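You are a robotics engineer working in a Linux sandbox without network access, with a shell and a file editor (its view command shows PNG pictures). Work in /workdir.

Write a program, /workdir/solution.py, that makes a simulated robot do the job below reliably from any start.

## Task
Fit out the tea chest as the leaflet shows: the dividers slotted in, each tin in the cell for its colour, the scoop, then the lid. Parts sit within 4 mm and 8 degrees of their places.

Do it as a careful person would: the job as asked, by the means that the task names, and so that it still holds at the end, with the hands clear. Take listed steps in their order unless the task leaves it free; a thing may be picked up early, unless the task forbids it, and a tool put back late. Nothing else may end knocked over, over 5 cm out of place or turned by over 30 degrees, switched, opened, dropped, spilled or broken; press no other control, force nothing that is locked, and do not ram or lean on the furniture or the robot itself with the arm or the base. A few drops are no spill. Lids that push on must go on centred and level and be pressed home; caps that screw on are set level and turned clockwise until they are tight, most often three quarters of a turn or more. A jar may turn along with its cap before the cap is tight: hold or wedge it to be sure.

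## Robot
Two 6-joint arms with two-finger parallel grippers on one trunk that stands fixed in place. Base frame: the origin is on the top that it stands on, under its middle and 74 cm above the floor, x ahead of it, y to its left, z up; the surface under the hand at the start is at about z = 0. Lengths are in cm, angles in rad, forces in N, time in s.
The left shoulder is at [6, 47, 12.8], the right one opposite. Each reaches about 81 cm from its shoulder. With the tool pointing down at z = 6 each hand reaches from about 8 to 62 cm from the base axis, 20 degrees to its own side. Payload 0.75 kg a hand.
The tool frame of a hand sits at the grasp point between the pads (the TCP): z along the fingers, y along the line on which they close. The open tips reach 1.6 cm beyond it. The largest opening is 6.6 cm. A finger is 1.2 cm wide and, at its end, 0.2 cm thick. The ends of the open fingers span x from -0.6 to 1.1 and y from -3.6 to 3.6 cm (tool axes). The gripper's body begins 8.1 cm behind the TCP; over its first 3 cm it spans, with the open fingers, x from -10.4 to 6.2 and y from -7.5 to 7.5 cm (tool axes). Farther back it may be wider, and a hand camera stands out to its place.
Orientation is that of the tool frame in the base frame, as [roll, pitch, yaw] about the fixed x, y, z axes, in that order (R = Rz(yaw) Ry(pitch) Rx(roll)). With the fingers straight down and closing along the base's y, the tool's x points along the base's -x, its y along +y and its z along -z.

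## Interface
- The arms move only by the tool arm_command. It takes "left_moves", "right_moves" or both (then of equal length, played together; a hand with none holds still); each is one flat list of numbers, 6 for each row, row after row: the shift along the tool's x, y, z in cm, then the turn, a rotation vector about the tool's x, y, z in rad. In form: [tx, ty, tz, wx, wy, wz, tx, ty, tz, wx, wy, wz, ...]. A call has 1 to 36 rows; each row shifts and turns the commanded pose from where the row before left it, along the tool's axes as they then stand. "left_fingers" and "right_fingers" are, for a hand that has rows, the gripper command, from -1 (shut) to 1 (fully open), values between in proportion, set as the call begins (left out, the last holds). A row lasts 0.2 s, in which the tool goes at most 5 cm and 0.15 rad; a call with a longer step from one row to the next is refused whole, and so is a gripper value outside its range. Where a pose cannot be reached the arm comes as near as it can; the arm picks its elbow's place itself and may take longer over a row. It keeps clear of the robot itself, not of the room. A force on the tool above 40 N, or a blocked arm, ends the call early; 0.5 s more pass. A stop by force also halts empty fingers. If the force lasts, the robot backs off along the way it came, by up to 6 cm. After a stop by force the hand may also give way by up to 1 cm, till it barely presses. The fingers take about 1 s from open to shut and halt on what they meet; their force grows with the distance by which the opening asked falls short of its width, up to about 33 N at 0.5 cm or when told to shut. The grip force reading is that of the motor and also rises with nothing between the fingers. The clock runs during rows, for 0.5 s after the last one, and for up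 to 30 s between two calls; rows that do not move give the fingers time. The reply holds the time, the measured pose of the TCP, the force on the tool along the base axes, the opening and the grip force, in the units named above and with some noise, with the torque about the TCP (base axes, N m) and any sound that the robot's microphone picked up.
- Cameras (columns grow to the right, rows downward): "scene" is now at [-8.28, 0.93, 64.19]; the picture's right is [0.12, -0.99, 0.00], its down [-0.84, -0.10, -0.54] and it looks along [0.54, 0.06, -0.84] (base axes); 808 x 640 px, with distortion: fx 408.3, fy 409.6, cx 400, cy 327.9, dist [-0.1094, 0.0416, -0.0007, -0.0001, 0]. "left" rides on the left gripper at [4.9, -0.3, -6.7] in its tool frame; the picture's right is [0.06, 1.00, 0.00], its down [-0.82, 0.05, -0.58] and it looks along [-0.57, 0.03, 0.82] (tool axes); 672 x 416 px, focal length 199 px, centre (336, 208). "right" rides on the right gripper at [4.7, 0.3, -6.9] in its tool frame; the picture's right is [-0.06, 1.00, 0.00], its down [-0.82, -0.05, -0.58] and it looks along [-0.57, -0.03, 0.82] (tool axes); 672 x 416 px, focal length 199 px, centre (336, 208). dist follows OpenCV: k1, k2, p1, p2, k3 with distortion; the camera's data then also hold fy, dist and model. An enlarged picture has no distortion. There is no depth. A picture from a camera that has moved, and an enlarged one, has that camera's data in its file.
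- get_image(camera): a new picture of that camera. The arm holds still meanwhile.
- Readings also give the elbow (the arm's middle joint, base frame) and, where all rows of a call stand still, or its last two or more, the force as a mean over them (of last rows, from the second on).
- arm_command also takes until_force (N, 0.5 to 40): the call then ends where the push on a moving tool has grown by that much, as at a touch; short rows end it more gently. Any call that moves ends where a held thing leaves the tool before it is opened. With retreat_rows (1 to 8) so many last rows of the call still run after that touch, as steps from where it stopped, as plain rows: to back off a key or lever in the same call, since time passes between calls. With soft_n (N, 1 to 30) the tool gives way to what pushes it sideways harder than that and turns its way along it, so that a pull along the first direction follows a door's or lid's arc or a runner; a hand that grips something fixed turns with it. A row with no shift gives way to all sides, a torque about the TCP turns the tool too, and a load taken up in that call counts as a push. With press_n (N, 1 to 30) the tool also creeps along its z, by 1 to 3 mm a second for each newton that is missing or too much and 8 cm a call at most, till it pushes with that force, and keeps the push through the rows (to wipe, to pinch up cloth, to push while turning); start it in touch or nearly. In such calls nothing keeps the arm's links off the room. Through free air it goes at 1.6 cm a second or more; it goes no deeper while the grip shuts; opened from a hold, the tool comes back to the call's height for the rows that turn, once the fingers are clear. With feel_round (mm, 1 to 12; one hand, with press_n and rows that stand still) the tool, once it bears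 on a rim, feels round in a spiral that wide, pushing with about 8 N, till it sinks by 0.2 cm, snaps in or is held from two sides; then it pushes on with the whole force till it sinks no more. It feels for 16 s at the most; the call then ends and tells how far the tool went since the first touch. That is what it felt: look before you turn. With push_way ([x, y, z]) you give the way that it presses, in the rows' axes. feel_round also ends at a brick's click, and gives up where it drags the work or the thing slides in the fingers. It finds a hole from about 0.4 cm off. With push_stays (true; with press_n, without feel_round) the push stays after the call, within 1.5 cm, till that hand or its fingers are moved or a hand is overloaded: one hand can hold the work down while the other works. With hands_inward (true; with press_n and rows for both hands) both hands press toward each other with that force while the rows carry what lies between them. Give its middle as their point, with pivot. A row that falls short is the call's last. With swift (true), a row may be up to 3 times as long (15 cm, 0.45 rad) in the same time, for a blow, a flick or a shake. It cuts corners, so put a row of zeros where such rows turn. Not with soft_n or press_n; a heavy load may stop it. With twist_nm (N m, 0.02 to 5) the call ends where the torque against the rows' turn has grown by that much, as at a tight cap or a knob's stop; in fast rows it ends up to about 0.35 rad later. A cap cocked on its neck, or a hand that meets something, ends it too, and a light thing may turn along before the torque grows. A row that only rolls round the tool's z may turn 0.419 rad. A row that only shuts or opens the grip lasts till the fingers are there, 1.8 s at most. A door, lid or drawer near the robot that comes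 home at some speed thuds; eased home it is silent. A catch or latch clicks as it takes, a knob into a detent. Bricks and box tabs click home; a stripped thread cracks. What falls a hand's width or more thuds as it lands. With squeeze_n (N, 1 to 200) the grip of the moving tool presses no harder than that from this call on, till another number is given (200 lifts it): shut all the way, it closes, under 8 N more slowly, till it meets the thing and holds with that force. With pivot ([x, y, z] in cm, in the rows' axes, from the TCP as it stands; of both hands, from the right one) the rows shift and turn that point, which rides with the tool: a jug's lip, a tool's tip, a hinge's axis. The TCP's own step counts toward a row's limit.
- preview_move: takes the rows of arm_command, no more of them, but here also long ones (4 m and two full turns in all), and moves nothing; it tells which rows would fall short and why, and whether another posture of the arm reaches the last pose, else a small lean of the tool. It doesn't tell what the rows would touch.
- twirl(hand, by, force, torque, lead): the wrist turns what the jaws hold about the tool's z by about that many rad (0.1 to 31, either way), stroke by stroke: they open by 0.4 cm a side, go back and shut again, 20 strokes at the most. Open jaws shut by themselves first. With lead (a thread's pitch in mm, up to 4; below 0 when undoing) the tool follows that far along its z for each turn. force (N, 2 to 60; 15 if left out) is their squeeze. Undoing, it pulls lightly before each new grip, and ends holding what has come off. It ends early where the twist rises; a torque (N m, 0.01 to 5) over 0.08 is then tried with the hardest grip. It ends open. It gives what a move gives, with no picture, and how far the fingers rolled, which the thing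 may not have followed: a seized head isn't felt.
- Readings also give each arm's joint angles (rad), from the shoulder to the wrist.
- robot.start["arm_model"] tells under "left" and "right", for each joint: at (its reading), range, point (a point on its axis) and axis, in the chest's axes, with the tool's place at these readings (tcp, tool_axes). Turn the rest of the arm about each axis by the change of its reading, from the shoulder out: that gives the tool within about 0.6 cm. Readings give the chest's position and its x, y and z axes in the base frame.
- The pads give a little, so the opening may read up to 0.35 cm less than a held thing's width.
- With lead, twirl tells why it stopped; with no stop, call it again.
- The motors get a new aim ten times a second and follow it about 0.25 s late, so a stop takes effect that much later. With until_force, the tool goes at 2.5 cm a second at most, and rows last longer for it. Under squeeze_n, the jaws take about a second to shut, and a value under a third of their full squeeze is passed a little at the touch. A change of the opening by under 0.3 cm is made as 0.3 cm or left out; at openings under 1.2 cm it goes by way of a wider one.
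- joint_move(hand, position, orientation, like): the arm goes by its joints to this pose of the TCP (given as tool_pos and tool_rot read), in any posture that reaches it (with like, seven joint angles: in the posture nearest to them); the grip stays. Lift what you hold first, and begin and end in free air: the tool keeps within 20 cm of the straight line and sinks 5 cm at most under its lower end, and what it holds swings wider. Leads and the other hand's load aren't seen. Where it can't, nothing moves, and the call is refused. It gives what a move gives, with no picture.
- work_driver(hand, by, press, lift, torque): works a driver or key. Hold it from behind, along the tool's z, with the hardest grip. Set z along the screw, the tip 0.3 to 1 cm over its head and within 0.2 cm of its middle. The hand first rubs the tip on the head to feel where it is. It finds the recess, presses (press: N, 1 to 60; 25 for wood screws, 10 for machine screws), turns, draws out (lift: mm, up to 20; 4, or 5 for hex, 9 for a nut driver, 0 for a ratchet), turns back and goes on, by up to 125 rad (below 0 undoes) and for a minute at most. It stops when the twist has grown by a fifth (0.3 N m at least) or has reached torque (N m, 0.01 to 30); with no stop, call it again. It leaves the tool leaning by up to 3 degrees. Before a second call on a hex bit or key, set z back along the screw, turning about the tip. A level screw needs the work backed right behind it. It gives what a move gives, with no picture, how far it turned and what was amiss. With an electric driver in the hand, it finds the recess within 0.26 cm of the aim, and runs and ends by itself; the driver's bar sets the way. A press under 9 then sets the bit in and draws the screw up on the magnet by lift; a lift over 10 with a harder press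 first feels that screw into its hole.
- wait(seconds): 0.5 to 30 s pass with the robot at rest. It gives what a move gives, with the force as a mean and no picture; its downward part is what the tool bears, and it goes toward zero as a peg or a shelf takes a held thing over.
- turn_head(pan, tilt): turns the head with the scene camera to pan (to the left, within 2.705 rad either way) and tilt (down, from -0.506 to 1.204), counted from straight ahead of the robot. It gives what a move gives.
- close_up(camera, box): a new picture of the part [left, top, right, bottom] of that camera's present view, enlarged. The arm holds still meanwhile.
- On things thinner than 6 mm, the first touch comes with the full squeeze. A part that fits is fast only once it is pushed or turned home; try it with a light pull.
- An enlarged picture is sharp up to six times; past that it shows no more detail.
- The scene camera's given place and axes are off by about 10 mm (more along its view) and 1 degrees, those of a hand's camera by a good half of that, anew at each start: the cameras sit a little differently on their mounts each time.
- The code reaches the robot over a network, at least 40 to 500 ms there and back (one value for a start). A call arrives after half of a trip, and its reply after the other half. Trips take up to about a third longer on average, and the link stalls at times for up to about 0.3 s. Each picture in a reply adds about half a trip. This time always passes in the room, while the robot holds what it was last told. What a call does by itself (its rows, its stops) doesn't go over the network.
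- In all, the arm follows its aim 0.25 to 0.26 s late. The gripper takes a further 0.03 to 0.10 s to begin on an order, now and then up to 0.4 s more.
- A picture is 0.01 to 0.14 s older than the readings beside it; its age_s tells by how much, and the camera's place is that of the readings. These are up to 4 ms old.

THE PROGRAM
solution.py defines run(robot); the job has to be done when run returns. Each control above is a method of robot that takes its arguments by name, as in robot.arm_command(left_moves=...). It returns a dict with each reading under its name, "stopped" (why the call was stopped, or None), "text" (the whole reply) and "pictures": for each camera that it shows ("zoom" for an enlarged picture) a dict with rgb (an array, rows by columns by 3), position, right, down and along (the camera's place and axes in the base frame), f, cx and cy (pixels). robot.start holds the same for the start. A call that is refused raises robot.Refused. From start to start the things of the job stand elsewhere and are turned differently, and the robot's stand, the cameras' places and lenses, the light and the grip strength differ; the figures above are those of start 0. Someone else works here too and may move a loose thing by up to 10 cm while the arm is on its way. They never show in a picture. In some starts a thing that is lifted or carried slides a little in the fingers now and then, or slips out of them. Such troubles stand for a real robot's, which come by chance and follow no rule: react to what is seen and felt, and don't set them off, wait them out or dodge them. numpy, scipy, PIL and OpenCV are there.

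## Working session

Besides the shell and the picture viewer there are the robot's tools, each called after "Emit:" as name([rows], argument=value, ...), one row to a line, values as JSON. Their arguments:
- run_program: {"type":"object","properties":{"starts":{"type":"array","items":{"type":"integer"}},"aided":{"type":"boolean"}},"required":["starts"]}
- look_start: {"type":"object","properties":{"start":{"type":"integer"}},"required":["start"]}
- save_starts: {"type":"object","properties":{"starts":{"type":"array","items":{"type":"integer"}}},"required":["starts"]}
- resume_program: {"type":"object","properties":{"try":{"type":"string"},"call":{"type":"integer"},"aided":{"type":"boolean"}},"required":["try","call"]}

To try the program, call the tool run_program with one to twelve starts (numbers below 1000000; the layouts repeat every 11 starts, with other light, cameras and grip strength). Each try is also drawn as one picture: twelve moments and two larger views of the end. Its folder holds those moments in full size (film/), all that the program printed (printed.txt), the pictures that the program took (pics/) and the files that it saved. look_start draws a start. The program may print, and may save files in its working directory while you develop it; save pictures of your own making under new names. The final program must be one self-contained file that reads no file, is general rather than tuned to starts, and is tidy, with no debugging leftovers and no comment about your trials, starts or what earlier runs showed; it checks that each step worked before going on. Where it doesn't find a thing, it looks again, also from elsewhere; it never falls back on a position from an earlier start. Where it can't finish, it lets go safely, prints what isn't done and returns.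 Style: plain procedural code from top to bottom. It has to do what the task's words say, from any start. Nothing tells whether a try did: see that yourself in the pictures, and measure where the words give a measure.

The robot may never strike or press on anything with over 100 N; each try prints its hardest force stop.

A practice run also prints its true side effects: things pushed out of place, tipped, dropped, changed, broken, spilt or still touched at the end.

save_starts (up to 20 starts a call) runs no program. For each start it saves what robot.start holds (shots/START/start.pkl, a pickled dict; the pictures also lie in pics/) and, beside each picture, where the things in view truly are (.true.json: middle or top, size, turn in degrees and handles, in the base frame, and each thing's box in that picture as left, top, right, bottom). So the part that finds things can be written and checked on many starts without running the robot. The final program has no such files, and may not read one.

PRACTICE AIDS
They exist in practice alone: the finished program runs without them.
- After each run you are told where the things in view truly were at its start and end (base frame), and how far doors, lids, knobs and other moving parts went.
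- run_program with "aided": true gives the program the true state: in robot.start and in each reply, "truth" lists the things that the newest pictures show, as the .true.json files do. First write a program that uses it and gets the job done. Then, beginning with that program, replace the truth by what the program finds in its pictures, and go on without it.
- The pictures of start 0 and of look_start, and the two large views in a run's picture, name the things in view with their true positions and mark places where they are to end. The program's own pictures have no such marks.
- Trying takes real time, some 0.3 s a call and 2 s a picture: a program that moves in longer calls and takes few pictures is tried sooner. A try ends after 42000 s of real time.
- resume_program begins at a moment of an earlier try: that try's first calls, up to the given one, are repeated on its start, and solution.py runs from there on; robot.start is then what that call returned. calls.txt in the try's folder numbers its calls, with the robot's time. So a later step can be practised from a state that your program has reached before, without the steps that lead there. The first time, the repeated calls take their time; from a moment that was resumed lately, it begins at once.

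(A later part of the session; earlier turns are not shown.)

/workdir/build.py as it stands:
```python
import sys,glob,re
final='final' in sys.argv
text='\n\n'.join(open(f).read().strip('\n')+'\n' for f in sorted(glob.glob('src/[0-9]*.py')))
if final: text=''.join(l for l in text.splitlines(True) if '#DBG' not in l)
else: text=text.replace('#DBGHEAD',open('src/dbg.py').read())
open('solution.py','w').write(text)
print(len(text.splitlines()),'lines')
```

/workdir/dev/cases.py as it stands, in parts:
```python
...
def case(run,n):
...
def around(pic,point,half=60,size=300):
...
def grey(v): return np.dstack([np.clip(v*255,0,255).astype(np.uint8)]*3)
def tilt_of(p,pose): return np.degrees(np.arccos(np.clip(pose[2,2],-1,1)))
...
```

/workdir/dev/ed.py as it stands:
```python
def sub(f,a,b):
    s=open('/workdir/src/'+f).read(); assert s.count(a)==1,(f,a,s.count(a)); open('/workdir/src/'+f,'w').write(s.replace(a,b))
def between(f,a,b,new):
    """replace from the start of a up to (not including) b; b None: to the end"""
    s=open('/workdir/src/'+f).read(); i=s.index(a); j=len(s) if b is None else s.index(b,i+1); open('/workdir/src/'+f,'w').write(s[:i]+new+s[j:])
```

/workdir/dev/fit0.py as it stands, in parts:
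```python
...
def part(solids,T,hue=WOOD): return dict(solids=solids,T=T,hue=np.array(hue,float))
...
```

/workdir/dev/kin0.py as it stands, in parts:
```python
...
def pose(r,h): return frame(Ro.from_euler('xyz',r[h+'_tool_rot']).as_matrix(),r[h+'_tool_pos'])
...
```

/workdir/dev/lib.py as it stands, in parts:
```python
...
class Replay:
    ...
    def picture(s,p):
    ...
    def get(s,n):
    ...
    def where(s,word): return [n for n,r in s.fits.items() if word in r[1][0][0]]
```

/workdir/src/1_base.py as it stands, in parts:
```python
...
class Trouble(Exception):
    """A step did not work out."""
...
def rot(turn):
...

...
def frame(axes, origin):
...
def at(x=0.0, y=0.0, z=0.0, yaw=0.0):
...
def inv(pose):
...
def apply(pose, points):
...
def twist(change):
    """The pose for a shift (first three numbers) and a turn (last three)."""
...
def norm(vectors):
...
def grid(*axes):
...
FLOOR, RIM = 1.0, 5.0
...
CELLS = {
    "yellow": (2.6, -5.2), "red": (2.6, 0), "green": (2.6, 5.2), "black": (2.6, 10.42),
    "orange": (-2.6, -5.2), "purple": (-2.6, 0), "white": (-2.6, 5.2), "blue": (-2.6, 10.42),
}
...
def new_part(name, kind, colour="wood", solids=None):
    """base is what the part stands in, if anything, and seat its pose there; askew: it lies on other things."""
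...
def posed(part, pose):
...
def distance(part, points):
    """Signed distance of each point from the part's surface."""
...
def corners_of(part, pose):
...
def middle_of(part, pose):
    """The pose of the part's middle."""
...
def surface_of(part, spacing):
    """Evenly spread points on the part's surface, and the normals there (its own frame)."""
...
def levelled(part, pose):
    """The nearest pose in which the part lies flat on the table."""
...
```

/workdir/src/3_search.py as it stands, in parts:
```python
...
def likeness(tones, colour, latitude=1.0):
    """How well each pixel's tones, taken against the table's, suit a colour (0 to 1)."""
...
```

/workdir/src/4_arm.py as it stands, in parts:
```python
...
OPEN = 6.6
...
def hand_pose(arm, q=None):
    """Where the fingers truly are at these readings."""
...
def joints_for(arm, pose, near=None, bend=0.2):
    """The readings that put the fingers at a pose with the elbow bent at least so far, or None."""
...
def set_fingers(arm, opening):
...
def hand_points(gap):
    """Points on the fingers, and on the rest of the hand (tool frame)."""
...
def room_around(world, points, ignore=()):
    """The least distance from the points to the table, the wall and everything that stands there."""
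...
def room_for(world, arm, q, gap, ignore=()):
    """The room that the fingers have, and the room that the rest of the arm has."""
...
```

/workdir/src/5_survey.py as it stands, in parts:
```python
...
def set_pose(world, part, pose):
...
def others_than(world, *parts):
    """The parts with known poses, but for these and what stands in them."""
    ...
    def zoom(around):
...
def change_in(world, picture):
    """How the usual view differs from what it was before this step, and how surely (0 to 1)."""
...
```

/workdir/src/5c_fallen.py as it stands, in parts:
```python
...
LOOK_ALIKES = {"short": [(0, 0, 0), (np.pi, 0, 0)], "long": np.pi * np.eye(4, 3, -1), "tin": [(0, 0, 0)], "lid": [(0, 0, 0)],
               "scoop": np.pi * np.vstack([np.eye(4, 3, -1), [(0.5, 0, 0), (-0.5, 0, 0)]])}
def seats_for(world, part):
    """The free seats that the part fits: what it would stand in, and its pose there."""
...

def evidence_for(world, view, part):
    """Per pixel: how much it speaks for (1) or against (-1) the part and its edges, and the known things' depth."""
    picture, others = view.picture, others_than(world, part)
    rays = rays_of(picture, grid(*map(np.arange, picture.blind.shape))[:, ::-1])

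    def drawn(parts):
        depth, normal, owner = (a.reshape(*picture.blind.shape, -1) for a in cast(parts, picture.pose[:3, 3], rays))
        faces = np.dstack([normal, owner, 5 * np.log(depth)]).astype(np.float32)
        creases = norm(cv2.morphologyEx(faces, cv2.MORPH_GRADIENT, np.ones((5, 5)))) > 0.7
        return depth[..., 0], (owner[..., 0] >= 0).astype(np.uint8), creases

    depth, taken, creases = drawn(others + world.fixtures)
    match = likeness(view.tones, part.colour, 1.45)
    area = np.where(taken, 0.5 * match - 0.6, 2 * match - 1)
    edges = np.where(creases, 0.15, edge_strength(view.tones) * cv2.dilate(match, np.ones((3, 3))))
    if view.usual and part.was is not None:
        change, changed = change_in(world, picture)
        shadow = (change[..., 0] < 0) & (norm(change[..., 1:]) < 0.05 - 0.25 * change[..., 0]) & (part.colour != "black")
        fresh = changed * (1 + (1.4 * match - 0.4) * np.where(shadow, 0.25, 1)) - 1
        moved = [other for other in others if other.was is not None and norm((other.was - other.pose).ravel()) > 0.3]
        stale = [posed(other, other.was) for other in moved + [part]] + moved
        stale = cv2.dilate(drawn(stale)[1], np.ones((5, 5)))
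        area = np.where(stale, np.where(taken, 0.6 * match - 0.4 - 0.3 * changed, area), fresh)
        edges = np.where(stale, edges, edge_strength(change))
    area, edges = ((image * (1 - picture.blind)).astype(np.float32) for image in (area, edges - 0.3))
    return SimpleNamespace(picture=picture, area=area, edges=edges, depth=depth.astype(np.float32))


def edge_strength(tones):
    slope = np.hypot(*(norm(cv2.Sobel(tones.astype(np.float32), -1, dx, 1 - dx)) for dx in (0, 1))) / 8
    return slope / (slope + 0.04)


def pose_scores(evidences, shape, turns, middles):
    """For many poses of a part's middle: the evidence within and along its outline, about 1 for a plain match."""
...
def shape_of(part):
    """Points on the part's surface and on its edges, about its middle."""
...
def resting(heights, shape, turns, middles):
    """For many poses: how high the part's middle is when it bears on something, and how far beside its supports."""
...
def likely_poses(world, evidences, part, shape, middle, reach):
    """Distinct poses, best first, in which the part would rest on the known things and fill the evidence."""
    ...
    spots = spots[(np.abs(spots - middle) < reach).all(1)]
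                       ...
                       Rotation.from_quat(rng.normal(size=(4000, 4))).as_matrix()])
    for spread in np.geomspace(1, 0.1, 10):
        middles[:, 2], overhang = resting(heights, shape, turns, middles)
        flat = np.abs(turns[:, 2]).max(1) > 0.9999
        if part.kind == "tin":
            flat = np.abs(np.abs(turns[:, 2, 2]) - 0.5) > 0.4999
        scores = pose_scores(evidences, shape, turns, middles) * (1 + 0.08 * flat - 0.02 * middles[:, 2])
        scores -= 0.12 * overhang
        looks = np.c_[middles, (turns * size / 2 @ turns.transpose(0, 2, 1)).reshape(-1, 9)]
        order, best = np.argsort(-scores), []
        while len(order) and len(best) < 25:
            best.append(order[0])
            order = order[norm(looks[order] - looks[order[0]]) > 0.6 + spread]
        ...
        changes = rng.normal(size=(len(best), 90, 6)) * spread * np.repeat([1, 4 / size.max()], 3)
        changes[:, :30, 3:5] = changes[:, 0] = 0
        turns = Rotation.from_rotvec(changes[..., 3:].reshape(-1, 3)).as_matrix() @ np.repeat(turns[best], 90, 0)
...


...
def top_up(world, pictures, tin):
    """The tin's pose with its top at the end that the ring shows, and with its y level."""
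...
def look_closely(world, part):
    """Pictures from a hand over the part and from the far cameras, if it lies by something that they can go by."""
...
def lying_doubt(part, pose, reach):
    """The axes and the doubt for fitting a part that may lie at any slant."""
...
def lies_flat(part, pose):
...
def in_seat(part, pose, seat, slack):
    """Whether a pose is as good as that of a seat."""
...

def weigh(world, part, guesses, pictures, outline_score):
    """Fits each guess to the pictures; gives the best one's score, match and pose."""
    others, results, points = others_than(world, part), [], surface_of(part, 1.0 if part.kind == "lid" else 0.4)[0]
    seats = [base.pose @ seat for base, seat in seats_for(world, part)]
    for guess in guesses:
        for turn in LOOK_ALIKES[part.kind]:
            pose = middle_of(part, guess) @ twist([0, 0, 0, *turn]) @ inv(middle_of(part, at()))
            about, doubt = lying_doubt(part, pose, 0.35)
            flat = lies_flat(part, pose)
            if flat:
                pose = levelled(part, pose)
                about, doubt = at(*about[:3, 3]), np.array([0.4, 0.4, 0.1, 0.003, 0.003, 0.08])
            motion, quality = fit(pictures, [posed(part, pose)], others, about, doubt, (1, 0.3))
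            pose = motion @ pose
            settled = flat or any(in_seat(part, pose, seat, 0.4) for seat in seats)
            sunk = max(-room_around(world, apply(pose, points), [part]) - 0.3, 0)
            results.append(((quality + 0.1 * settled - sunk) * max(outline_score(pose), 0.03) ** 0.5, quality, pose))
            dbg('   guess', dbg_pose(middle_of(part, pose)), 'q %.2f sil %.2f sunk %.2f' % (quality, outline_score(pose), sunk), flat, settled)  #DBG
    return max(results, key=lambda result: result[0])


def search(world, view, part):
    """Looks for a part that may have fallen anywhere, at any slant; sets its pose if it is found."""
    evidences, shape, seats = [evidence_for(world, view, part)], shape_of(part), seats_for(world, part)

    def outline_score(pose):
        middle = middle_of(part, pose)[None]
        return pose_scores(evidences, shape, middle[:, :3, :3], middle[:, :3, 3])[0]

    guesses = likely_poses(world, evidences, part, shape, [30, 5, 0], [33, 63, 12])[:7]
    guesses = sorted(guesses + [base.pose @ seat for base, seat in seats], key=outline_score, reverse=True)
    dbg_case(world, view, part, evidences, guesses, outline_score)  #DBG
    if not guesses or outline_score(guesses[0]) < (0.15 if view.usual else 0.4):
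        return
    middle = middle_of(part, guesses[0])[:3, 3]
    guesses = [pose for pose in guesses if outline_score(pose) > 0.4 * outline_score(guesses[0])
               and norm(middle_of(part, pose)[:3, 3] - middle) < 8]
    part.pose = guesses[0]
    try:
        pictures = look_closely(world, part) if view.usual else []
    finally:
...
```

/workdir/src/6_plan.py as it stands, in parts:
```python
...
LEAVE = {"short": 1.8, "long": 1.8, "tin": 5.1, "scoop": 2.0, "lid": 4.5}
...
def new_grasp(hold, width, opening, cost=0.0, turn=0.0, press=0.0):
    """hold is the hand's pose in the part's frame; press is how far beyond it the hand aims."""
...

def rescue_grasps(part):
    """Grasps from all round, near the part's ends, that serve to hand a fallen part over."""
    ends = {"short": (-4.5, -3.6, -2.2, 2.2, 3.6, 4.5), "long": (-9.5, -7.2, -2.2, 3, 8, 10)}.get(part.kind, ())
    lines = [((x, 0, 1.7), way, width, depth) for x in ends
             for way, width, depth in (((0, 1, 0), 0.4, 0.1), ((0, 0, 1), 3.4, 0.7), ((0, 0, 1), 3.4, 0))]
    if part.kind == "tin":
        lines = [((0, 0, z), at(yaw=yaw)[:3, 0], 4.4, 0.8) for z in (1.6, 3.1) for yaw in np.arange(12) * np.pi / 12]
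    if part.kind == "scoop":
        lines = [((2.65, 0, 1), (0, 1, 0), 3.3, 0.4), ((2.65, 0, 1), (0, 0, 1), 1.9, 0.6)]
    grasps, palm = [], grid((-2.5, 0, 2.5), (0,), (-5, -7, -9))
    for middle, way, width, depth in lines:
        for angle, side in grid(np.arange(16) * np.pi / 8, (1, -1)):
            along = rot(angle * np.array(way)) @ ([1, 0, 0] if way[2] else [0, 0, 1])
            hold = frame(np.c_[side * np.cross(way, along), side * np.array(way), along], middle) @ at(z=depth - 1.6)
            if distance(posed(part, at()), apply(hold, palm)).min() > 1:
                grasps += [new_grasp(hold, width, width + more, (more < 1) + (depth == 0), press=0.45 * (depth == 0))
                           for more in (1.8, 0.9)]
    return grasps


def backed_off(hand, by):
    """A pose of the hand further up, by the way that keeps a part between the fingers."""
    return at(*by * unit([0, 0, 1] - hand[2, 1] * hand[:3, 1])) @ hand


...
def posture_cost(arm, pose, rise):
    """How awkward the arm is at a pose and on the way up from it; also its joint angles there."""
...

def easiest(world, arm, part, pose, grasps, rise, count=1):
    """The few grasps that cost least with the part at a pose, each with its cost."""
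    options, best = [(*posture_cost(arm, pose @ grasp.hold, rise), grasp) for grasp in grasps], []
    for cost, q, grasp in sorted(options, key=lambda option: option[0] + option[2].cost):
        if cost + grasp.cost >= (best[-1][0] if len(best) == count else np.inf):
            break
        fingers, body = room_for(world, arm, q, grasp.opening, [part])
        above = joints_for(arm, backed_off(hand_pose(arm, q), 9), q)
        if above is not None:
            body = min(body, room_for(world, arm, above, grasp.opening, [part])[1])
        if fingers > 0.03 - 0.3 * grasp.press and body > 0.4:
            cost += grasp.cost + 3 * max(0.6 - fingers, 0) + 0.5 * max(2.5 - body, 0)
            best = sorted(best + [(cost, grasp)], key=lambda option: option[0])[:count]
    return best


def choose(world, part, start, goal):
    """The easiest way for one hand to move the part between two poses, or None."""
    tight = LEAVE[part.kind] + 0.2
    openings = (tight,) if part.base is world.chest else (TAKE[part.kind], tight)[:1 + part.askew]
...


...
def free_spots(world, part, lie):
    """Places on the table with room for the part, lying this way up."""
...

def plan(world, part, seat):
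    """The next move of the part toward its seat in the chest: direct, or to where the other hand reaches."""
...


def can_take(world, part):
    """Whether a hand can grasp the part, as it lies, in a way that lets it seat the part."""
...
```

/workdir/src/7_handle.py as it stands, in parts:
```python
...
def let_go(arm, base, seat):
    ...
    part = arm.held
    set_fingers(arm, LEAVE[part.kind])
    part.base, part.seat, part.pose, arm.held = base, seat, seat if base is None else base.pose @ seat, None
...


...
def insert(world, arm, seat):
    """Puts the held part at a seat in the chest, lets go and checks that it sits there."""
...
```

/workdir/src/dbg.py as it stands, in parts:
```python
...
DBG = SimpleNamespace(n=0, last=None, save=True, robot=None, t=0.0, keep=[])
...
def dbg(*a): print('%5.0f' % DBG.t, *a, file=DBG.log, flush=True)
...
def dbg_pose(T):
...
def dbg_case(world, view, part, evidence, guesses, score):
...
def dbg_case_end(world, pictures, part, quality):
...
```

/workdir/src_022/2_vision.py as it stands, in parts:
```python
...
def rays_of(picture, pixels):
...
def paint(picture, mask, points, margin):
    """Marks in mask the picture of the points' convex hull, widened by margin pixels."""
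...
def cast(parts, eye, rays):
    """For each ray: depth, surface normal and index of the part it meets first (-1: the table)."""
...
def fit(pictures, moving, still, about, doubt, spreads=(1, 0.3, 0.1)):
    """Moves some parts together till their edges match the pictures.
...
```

```bash
cd /workdir && python3 - <<'E'
import sys,re; sys.path.insert(0,'dev')
from ed import *
between('5c_fallen.py','def evidence_for(','def edge_strength(','''def drawn(picture, parts):
    """For each pixel: the point of the parts or the table that it should show, the normal there and whose it is."""
    rays = rays_of(picture, grid(*map(np.arange, picture.blind.shape))[:, ::-1])
    depth, normal, owner = cast(parts, picture.pose[:3, 3], rays)
    points = picture.pose[:3, 3] + rays * depth[:, None]
    return points.reshape(picture.tones.shape), normal.reshape(picture.tones.shape), owner.reshape(picture.blind.shape)


def paleness(picture, faces):
    """How much lighter and less red each pixel is than is usual on its face, as the dividers' wood is."""
    pale = picture.tones[..., 0] - 3 * picture.tones[..., 1]
    for face in np.unique(faces[picture.blind == 0]):
        pale[faces == face] -= np.percentile(pale[(faces == face) & (picture.blind == 0)], 65)
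    return pale


def evidence_for(world, picture, part, usual):
    """Per pixel: how much it speaks for (1) or against (-1) the part and its edges, and the known things' depth."""
    others = others_than(world, part)
    points, normals, owner = drawn(picture, others + world.fixtures)
    depth, taken = norm(points - picture.pose[:3, 3]), owner >= 0
    table = ~taken & (picture.blind == 0) & (np.abs(points - [30, 5, 0]) < [33, 63, 1]).all(2)
    match = likeness(picture.tones - np.median(picture.tones[table], axis=0), part.colour, 1.45)
    over = 0.5 * match - 0.6
    if part.kind in ("short", "long"):
        faces = 10 * owner + (normals[..., 2] > 0.5) * (1 + (points[..., 2] > 2))
        over = over + match * np.clip(4 * paleness(picture, faces) - 0.5, -0.2, 1.1)
    area = np.where(taken, over, 2 * match - 1)
    layout = np.dstack([normals, owner, 5 * np.log(depth)]).astype(np.float32)
    creases = norm(cv2.morphologyEx(layout, cv2.MORPH_GRADIENT, np.ones((5, 5)))) > 0.7
    edges = np.where(creases, 0.15, edge_strength(picture.tones) * cv2.dilate(match, np.ones((3, 3))))
    if usual and part.was is not None:
        change, changed = change_in(world, picture)
        shadow = (change[..., 0] < 0) & (norm(change[..., 1:]) < 0.05 - 0.25 * change[..., 0]) & (part.colour != "black")
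        fresh = changed * (1 + (1.4 * match - 0.4) * np.where(shadow, 0.25, 1)) - 1
        moved = [other for other in others if other.was is not None and norm((other.was - other.pose).ravel()) > 0.3]
        stale = drawn(picture, [posed(other, other.was) for other in moved + [part]] + moved)[2] >= 0
        stale = cv2.dilate(stale.astype(np.uint8), np.ones((5, 5)))
        area, edges = np.where(stale, area, fresh), np.where(stale, edges, edge_strength(change))
    area, edges = ((image * (1 - picture.blind)).astype(np.float32) for image in (area, edges - 0.3))
    return SimpleNamespace(picture=picture, area=area, edges=edges, depth=depth.astype(np.float32))


''')
E
cat > dev/v2.py <<'E'
import sys; sys.path.insert(0,'/workdir/dev')
from cases import *
rows=[]
for a in sys.argv[1:]:
    run,n=a.split(':'); w,v,p,t,rest=case(run,int(n)); pics,pose,ch=rest
    known=[middle_of(o,o.pose)[:3,3] for o in w.parts if o is not p and o.kind==p.kind and o.pose is not None]
    t=[x for x in t if not any(norm(k-x['centre'])<1.5 for k in known)]; m=np.array(t[0]['centre']); out=[]
    for i,pic in enumerate([v.picture]+pics):
        if i==1: set_pose(w,w.chest,ch)
        e=evidence_for(w,pic,p,i==0); half=10*pic.focal/norm(m-pic.pose[:3,3])
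        im=grey(e.area/2+.5); im[...,0]=np.maximum(im[...,0],grey((e.edges-.2)*2.5)[...,0])
        out.append(around(pic,m,half,220)(im))
    while len(out)<4: out.append(0*out[0])
    rows.append(np.hstack(out))
cv2.imwrite('/tmp/v.png',np.vstack(rows)[...,::-1])
E
python3 dev/v2.py 025_start38:2 025_start41:3 025_start38:1
```

```text
(no output)
```

View /tmp/v.png

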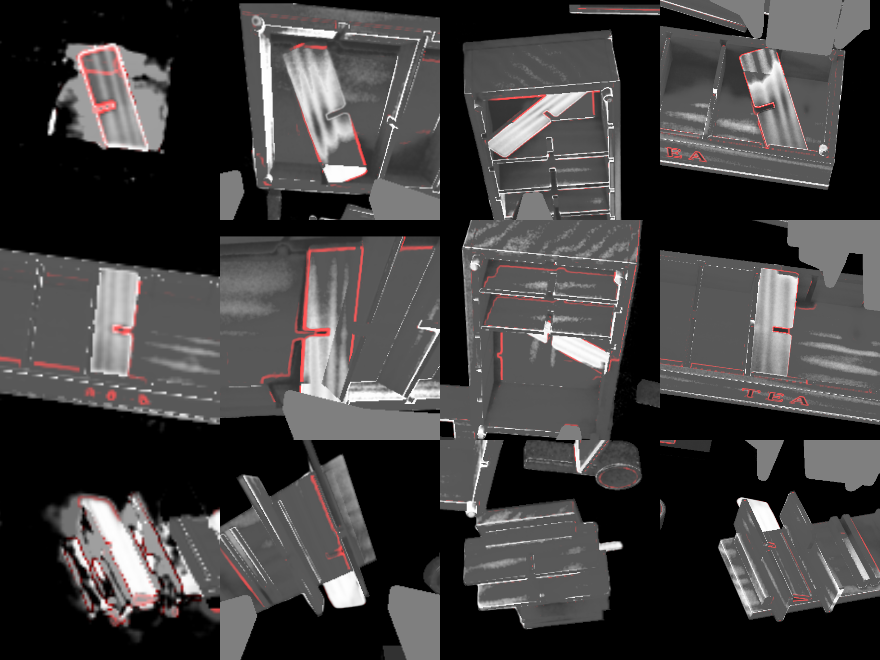

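```bash
cd /workdir && python3 - <<'E'
import sys,re; sys.path.insert(0,'dev')
from ed import *
between('5c_fallen.py','    for spread in np.geomspace(1, 0.1, 10):','        looks = np.c_','''    for spread in np.geomspace(1, 0.1, 10):
        # Several cameras tell the height by themselves, and a wedged part rests on nothing.
        wedged = np.arange(len(middles)) % 2 * (len(evidences) > 1)
        levels, overhang = resting(heights, shape, turns, middles)
        middles[:, 2] = np.where(wedged, middles[:, 2], levels)
        flat = np.abs(turns[:, 2]).max(1) > 0.9999
        if part.kind == "tin":
            flat = np.abs(np.abs(turns[:, 2, 2]) - 0.5) > 0.4999
        scores = pose_scores(evidences, shape, turns, middles) * (1 + 0.08 * flat - 0.02 * middles[:, 2])
        scores -= np.where(wedged, 0.05, 0.12 * overhang)
''')
sub('5c_fallen.py','changes[:, :30, 3:5] = changes[:, 0] = 0','changes[:, :30, 3:5] = changes[:, :2] = 0')
between('5c_fallen.py','def weigh(',None,'''def weigh(world, part, guesses, pictures, outline_score):
    """Fits each guess to the pictures; gives the best one's match and pose."""
    others, results = others_than(world, part), []
    points, normals = surface_of(part, 1.0 if part.kind == "lid" else 0.4)
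    seats = [base.pose @ seat for base, seat in seats_for(world, part)]
    for guess in guesses:
        for turn in LOOK_ALIKES[part.kind]:
            pose = middle_of(part, guess) @ twist([0, 0, 0, *turn]) @ inv(middle_of(part, at()))
            about, doubt = lying_doubt(part, pose, 0.35)
            flat = lies_flat(part, pose)
            if flat:
                pose = levelled(part, pose)
                about, doubt = at(*about[:3, 3]), np.array([0.4, 0.4, 0.1, 0.003, 0.003, 0.08])
            motion, quality = fit(pictures, [posed(part, pose)], others, about, doubt, (1, 0.3))
            pose = motion @ pose
            settled = flat or any(in_seat(part, pose, seat, 0.4) for seat in seats)
            core = apply(pose, points - 0.15 * normals)
            gaps = np.min([core[:, 2]] + [distance(other, core) for other in others], 0)
            sunk = max(-gaps.min() - 0.2, 0) + max((gaps < 0).mean() - 0.1, 0)
            results.append(((quality + 0.1 * settled - sunk) * max(outline_score(pose), 0.03) ** 0.5, quality - sunk, pose))
            dbg('   guess', dbg_pose(middle_of(part, pose)), 'q %.2f sil %.2f sunk %.2f' % (quality, outline_score(pose), sunk), flat, settled)  #DBG
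    return max(results, key=lambda result: result[0])[1:]


def examine(world, view, part, evidence, shape):
    """Takes enlarged pictures of the likeliest place; gives the best match there, its pose and the pictures."""
    evidences = [evidence]

    def outline_score(pose):
        middle = middle_of(part, pose)[None]
        return pose_scores(evidences, shape, middle[:, :3, :3], middle[:, :3, 3])[0]

    guesses = likely_poses(world, evidences, part, shape, [30, 2, 0], [33, 62, 12] if part.kind == "tin" else [27, 50, 12])
    guesses = guesses[:6] + [base.pose @ seat for base, seat in seats_for(world, part)]
    guesses.sort(key=outline_score, reverse=True)
    dbg_case(world, view, part, evidences, guesses, outline_score)  #DBG
    if not guesses or outline_score(guesses[0]) < (0.15 if view.usual else 0.4):
        return None
    middle = middle_of(part, guesses[0])[:3, 3]
    guesses = [pose for pose in guesses if outline_score(pose) > 0.4 * outline_score(guesses[0])
               and norm(middle_of(part, pose)[:3, 3] - middle) < 8]
    part.pose = guesses[0]
    try:
        pictures = look_closely(world, part)
    finally:
        part.pose = None
    if pictures:
        evidences += [evidence_for(world, picture, part, False) for picture in pictures]
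        guesses += likely_poses(world, evidences, part, shape, middle, 7)[:6]
    pictures = pictures or [view.zoom(np.vstack([corners_of(part, pose) for pose in guesses]))]
    quality, pose = weigh(world, part, guesses, pictures, outline_score)
    dbg_case_end(world, pictures, posed(part, pose), quality)  #DBG
    paint(evidence.picture, evidence.spent, middle + grid(*[(-4, 4)] * 3), 0)
    return quality, pose, pictures


def search(world, view, part):
    """Looks for a part that may have fallen anywhere, at any slant; sets its pose if it is found."""
    evidence, shape, finds = evidence_for(world, view.picture, part, view.usual), shape_of(part), []
    for _ in range(3 if view.usual else 1):
        finds += filter(None, [examine(world, view, part, evidence, shape)])
        if not finds or finds[-1][0] > 0.6:
            break
    quality, pose, pictures = max(finds, key=lambda one: one[0], default=(0, None, None))
    if quality < (0.42 if view.usual else 0.6):
        return
    part.pose = top_up(world, pictures, posed(part, pose)) if part.kind == "tin" else pose
    part.askew = not lies_flat(part, part.pose)
    part.pose = part.pose if part.askew else levelled(part, part.pose)
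    for base, seat in seats_for(world, part):
        if in_seat(part, part.pose, base.pose @ seat, 0.42 + 0.04 * world.tries):
            part.base, part.seat, part.pose, part.askew = base, seat, base.pose @ seat, False
    dbg('SEARCHED', part.name, dbg_pose(middle_of(part, part.pose)), 'askew' * bool(part.askew), part.base and part.base.name, 'q %.2f' % quality)  #DBG
''')
sub('5c_fallen.py','    paint(evidence.picture, evidence.spent, middle + grid(*[(-4, 4)] * 3), 0)\n','''    done = np.zeros_like(view.picture.blind)
    paint(view.picture, done, middle + grid((-5, 5), (-5, 5), (-3, 3)), 0)
    evidence.area[done > 0] = -0.2
''')
E
cat > dev/t_exam.py <<'E'
import sys; sys.path.insert(0,'/workdir/dev')
import lib
from cases import *
def test(a,verbose=False):
    run,n=a.split(':'); w,v,p,t,rest=case(run,int(n))
    if len(rest)<3: return
    pics,pose,ch=rest
    known=[middle_of(o,o.pose)[:3,3] for o in w.parts if o is not p and o.kind==p.kind and o.pose is not None]
    t=[x for x in t if not any(norm(k-x['centre'])<1.5 for k in known)]
    if not t: return
    w.fixtures[0]=posed(new_part('robot','robot','black',[s for s in w.fixtures[0].solids if s[1][1,2]<40]),at())
    c=np.array(t[0]['centre'])+np.r_[w.chest.pose[:2,3]-[5*round((w.chest.pose[0,3]-.5)/5)+.5,5*round(w.chest.pose[1,3]/5)],0]
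    def lc(world,part):
        if len(pics)<2: return []
        set_pose(w,w.chest,ch); return pics
    lib.look_closely=lc; v.zoom=lambda a:pics[0]; lib.dbg=print if verbose else (lambda *a:0); t0=time.time()
    r=examine(w,v,p,evidence_for(w,v.picture,p,v.usual),shape_of(p))
    if r is None: print(a,'none'); return
    print(a,p.name[:9],len(pics),c,t[0]['tilt'],'old %.1f'%norm(middle_of(p,pose)[:3,3]-c),'NEW %.1f tilt %.0f q %.2f'%(norm(middle_of(p,r[1])[:3,3]-c),tilt_of(p,r[1]),r[0]),'%.0fs'%(time.time()-t0),flush=True)
if __name__=='__main__':
    for a in sys.argv[1:]:
        if a!='v': test(a,'v' in sys.argv)
E
(python3 dev/t_exam.py 025_start38:{1,2,3,4,5} 025_start41:{1,2,3} 025_start39:1 025_start42:{1,2,3} > /tmp/a.txt 2>&1 &  python3 dev/t_exam.py 024_start37:{1,2,3,4,6} 024_start40:{1,2,3,4,7} 025_start42:{4,5,6,7} > /tmp/b.txt 2>&1; wait); cat /tmp/a.txt /tmp/b.txt
```

```text
025_start38:1 short div 3 [ 44.26 -14.79   2.1 ] 65 old 0.4 NEW 0.3 tilt 65 q 0.92 21s
025_start38:2 short div 3 [31.23  1.81  3.2 ] 99 old 2.6 NEW 0.1 tilt 98 q 0.95 23s
025_start38:3 short div 3 [31.23  1.82  3.2 ] 99 old 2.2 NEW 0.1 tilt 98 q 0.95 21s
025_start38:4 short div 3 [31.23  1.8   3.2 ] 99 old 2.6 NEW 0.1 tilt 98 q 0.97 22s
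025_start38:5 short div 3 [31.14  1.89  1.2 ] 90 old 0.1 NEW 0.1 tilt 90 q 0.94 22s
025_start41:1 short div 3 [24.38  2.74  4.8 ] 26 old 0.1 NEW 0.1 tilt 26 q 0.92 20s
025_start41:2 short div 3 [26.01 -4.77  3.3 ] 91 old 0.1 NEW 0.1 tilt 91 q 0.95 22s
025_start41:3 short div 3 [25.78 -5.25  3.2 ] 90 old 9.6 NEW 0.4 tilt 90 q 0.77 23s
025_start39:1 short div 3 [41.12 -0.4   2.6 ] 79 old 32.0 NEW 30.7 tilt 175 q 0.48 18s
025_start42:1 short div 3 [30.27  7.77  2.7 ] 0 old 0.3 NEW 0.1 tilt 0 q 0.93 24s
025_start42:2 short div 3 [28.86 -1.75  3.5 ] 85 old 0.1 NEW 0.1 tilt 86 q 0.90 22s
025_start42:3 long divi 3 [30.22  2.15  2.7 ] 0 old 0.0 NEW 0.0 tilt 1 q 0.91 45s
024_start37:1 short div 3 [29.54  2.33  4.4 ] 3 old 0.1 NEW 0.1 tilt 4 q 0.94 23s
024_start37:2 short div 1 [ 44.16 -21.53   2.9 ] 0 old 0.8 NEW 0.9 tilt 1 q 0.94 6s
024_start37:3 long divi 3 [29.65 12.37  2.7 ] 0 old 0.1 NEW 0.2 tilt 0 q 0.95 45s
024_start37:4 yellow ti 3 [26.85  5.27  6.  ] 51 old 0.1 NEW 0.3 tilt 129 q 0.73 23s
024_start37:6 orange ti 3 [27.06  4.98  4.1 ] 0 old 0.2 NEW 0.2 tilt 5 q 0.75 21s
024_start40:1 short div 3 [30.78  7.99  3.  ] 3 old 0.1 NEW 0.1 tilt 3 q 0.93 22s
024_start40:2 short div 3 [29.78 -4.52  3.4 ] 90 old 0.1 NEW 0.1 tilt 90 q 0.95 22s
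024_start40:3 long divi 3 [30.79  2.36  2.7 ] 0 old 0.1 NEW 0.1 tilt 0 q 0.97 42s
024_start40:4 red tin 3 [33.44  0.3   4.1 ] 0 old 0.1 NEW 0.1 tilt 2 q 0.79 21s
024_start40:7 scoop 3 [ 31.  -10.1   2. ] 0 old 0.4 NEW 0.1 tilt 3 q 0.65 23s
025_start42:4 yellow ti 1 [43.22 -9.73  2.2 ] 89 old 0.1 NEW 0.1 tilt 90 q 0.84 6s
025_start42:5 scoop 3 [ 42.42 -18.43   1.  ] 0 old 0.1 NEW 0.1 tilt 0 q 0.77 25s
025_start42:6 orange ti 3 [28.05 -0.31  6.9 ] 34 old 0.1 NEW 0.1 tilt 148 q 0.73 16s
025_start42:7 white tin 3 [38.45  9.54  2.2 ] 89 old 0.0 NEW 0.0 tilt 90 q 0.78 14s
```

```bash
cd /workdir && python3 - <<'E'
import sys,re; sys.path.insert(0,'dev')
from ed import *
sub('5c_fallen.py','if not finds or finds[-1][0] > 0.6:','if not finds or finds[-1][0] > 0.68:')
sub('5c_fallen.py','np.median(picture.tones[table], axis=0), part.colour','np.median(picture.tones[table | ~table.any()], axis=0), part.colour')
between('6_plan.py','def rescue_grasps(','def backed_off(','''def rescue_grasps(part):
    """Grasps from all round that serve to pick a fallen part up."""
    ends = {"short": (-4.5, -3.6, -2.2, 0, 2.2, 3.6, 4.5), "long": (-9.5, -7.2, -2.2, 3, 8, 10)}.get(part.kind, ())
    lines = [((x, 0, 1.7), way, width, depth) for x in ends
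             for way, width, depth in (((0, 1, 0), 0.4, 0.1), ((0, 0, 1), 3.4, 0.7), ((0, 0, 1), 3.4, 0))]
    if part.kind == "tin":
        lines = [((0, 0, z), at(yaw=yaw)[:3, 0], 4.4, 0.8) for z in (1.6, 3.1) for yaw in np.arange(12) * np.pi / 12]
        lines.append(((0, 0, 3.1), (0, 0, 1), 6.15, 0.5))
    if part.kind == "scoop":
        lines = [((2.65, 0, 1), (0, 1, 0), 3.3, 0.4), ((2.65, 0, 1), (0, 0, 1), 1.9, 0.6)]
    grasps, palm = [], grid((-2.5, 0, 2.5), (0,), (-5, -7, -9))
    for middle, way, width, depth in lines:
        for angle, side in grid(np.arange(16) * np.pi / 8, (1, -1)):
            along = rot(angle * np.array(way)) @ ([1, 0, 0] if way[2] else [0, 0, 1])
            hold = frame(np.c_[side * np.cross(way, along), side * np.array(way), along], middle) @ at(z=depth - 1.6)
            if distance(posed(part, at()), apply(hold, palm)).min() > 1:
                for opening in {min(width + 1.8, OPEN), min(width + 0.9, OPEN)}:
                    cost = (opening < width + 1) + (depth == 0)
                    grasps.append(new_grasp(hold, width, opening, cost, press=0.45 * (depth == 0)))
    return grasps


''')
between('6_plan.py','def easiest(','def choose(','''def easiest(world, arm, part, pose, grasps, rise, count=1):
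    """The few grasps that cost least with the part at a pose, each with its cost."""
    options, best = [(*posture_cost(arm, pose @ grasp.hold, rise), grasp) for grasp in grasps], []
    for cost, q, grasp in sorted(options, key=lambda option: option[0] + option[2].cost):
        if cost + grasp.cost >= (best[-1][0] if len(best) == count else np.inf):
            break
        sweep = np.vstack([hand_points(gap)[0] for gap in np.linspace(grasp.width + 0.3, grasp.opening, 3)])
        fingers = room_around(world, apply(at(z=grasp.press / 2) @ pose @ grasp.hold, sweep), [part])
        if fingers < 0.03:
            continue
        above = joints_for(arm, backed_off(hand_pose(arm, q), 9), q)
        body = min(room_for(world, arm, joints, grasp.opening, [part])[1] for joints in (q, above) if joints is not None)
        if body > 0.4:
            cost += grasp.cost + 3 * max(0.6 - fingers, 0) + 0.5 * max(2.5 - body, 0)
            best = sorted(best + [(cost, grasp)], key=lambda option: option[0])[:count]
    return best


''')
between('6_plan.py','def plan(','def can_take(','''def choose_clearing(world, part):
    """A way to take a fallen part from among other things and lay it down in the open, or None."""
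    lie, rescues = levelled(part, part.pose), rescue_grasps(part)
    spots = free_spots(world, part, at(*-middle_of(part, lie)[:2, 3]) @ lie)
    picks = [(cost, arm, grasp) for arm in world.arms for cost, grasp in easiest(world, arm, part, part.pose, rescues, 4.5, 4)]
    for cost, arm, grasp in sorted(picks, key=lambda option: option[0]):
        for spot in spots:
            if easiest(world, arm, part, at(z=0.5) @ spot, [grasp], 4.5):
                return SimpleNamespace(cost=cost + 1.5, picker=arm, placer=arm, grasp=grasp, base=None, spot=spot)
    return None


def choose_route(world, part, seat, method):
    """A move of the part to its seat in the chest, or else to where the other hand reaches it; or None."""
    goal, moves = world.chest.pose @ seat, []
    stops = [(base, spot) for base, spot in seats_for(world, part) if base is world.chest and part.kind == "short"]
    stops += [(None, spot) for spot in free_spots(world, part, at()) if part.kind not in ("short", "long")]
    for base, spot in [(world.chest, seat)] + stops:
        middle = spot if base is None else base.pose @ spot
        if spot is not seat and norm((middle - part.pose)[:3, 3]) < 1:
            continue
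        first = method(world, part, part.pose, middle)
        second = first and (spot is seat or choose(world, part, middle, goal))
        if second:
            first.base, first.spot = base, spot @ first.turn
            if spot is seat:
                return first
            moves.append((first.cost + second.cost, first))
        if len(moves) == 3 or method is choose and not can_take(world, part):
            break
    return min(moves, key=lambda option: option[0])[1] if moves else None


def plan(world, part, seat):
    """The next move of the part toward its seat in the chest."""
    for arm in world.arms:
        arm.drift, arm.sure = np.eye(4), False
    moves = [choose_route(world, part, seat, choose)]
    if moves[0] is None:
        moves = [choose_route(world, part, seat, choose_handover)]
        if part.askew or room_around(world, corners_of(part, part.pose) * [1, 1, 0] + [0, 0, 2.5], [part]) < 2:
            moves.append(choose_clearing(world, part))
    if not any(moves):
        raise Trouble("no hand can take the %s to its place" % part.name)
    return min(filter(None, moves), key=lambda move: move.cost)


''')
sub('7_handle.py','set_fingers(arm, LEAVE[part.kind])','set_fingers(arm, max(LEAVE[part.kind], arm.width + 0.7))')
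E
cat > dev/t_pl.py <<'E'
import sys; sys.path.insert(0,'/workdir/dev')
import lib
from cases import *
for a in sys.argv[1:]:
    run,n=a.split(':'); w,v,p,t,rest=case(run,int(n)); pics,pose,ch=rest; set_pose(w,w.chest,ch)
    p.pose=top_up(w,pics,posed(p,pose)) if p.kind=='tin' else pose; p.askew=not lies_flat(p,p.pose)
    if not p.askew: p.pose=levelled(p,p.pose)
    seat=at(*CELLS[p.colour],FLOOR) if p.kind=='tin' else [s for b,s in seats_for(w,p) if b is w.chest][0]
    t0=time.time()
    try:
        m=plan(w,p,seat); print(a,m.picker.name,m.placer.name,'%.2f'%m.cost,dbg_pose(m.grasp.hold),m.grasp.opening,m.grasp.press,m.base and m.base.name,dbg_pose(m.spot),'%.1fs'%(time.time()-t0))
    except Trouble as e: print(a,e)
E
python3 dev/t_pl.py 025_start42:{7,2,6} 025_start41:2 025_start38:{1,5} 024_start39:1 024_start40:2 2>&1 | grep -v rings
```

```text
025_start42:7 left left 2.57 (-1.02 0.42 3.10 | -90.0 0.0 -112.5) 6.6 0.0 None (10.90 -0.07 2.21 | -90.0 90.0 -88.8) 3.6s
025_start42:2 left right 1.96 (2.54 0.83 1.70 | 90.0 0.0 -22.5) 5.2 0.0 chest (0.00 -2.60 1.00 | 0.0 0.0 0.0) 3.8s
025_start42:6 right right 0.28 (-0.23 -0.14 5.88 | 180.0 9.7 -150.0) 6.2 0.0 chest (-2.60 -5.20 1.00 | 0.0 0.0 0.0) 0.8s
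025_start41:2 right left 2.28 (4.21 1.48 1.70 | -90.0 0.0 157.5) 5.2 0.45 chest (0.00 -2.60 1.00 | 0.0 0.0 0.0) 3.8s
025_start38:1 no hand can take the short divider to its place
025_start38:5 right right 3.36 (0.00 1.60 1.70 | 90.0 0.0 -0.0) 5.2 0.45 None (15.15 -1.25 0.20 | 90.0 0.0 -137.4) 4.5s
024_start39:1 right left 4.65 (2.81 -1.48 1.70 | -90.0 0.0 22.5) 4.3 0.45 chest (0.00 2.60 1.00 | 0.0 0.0 0.0) 2.5s
024_start40:2 right left 1.16 (-2.54 0.83 1.70 | -90.0 0.0 -157.5) 5.2 0.0 chest (0.00 -2.60 1.00 | 0.0 0.0 -180.0) 2.7s
```

```bash
cd /workdir && python3 - <<'E'
import sys,re; sys.path.insert(0,'dev')
from ed import *
sub('6_plan.py','        if fingers < 0.03:\n','        if fingers < (0.03 if world.tries < 2 else -0.12):\n')
E
python3 build.py; python3 -m pyflakes solution.py 2>/dev/null | head
```

```text
2172 lines
```

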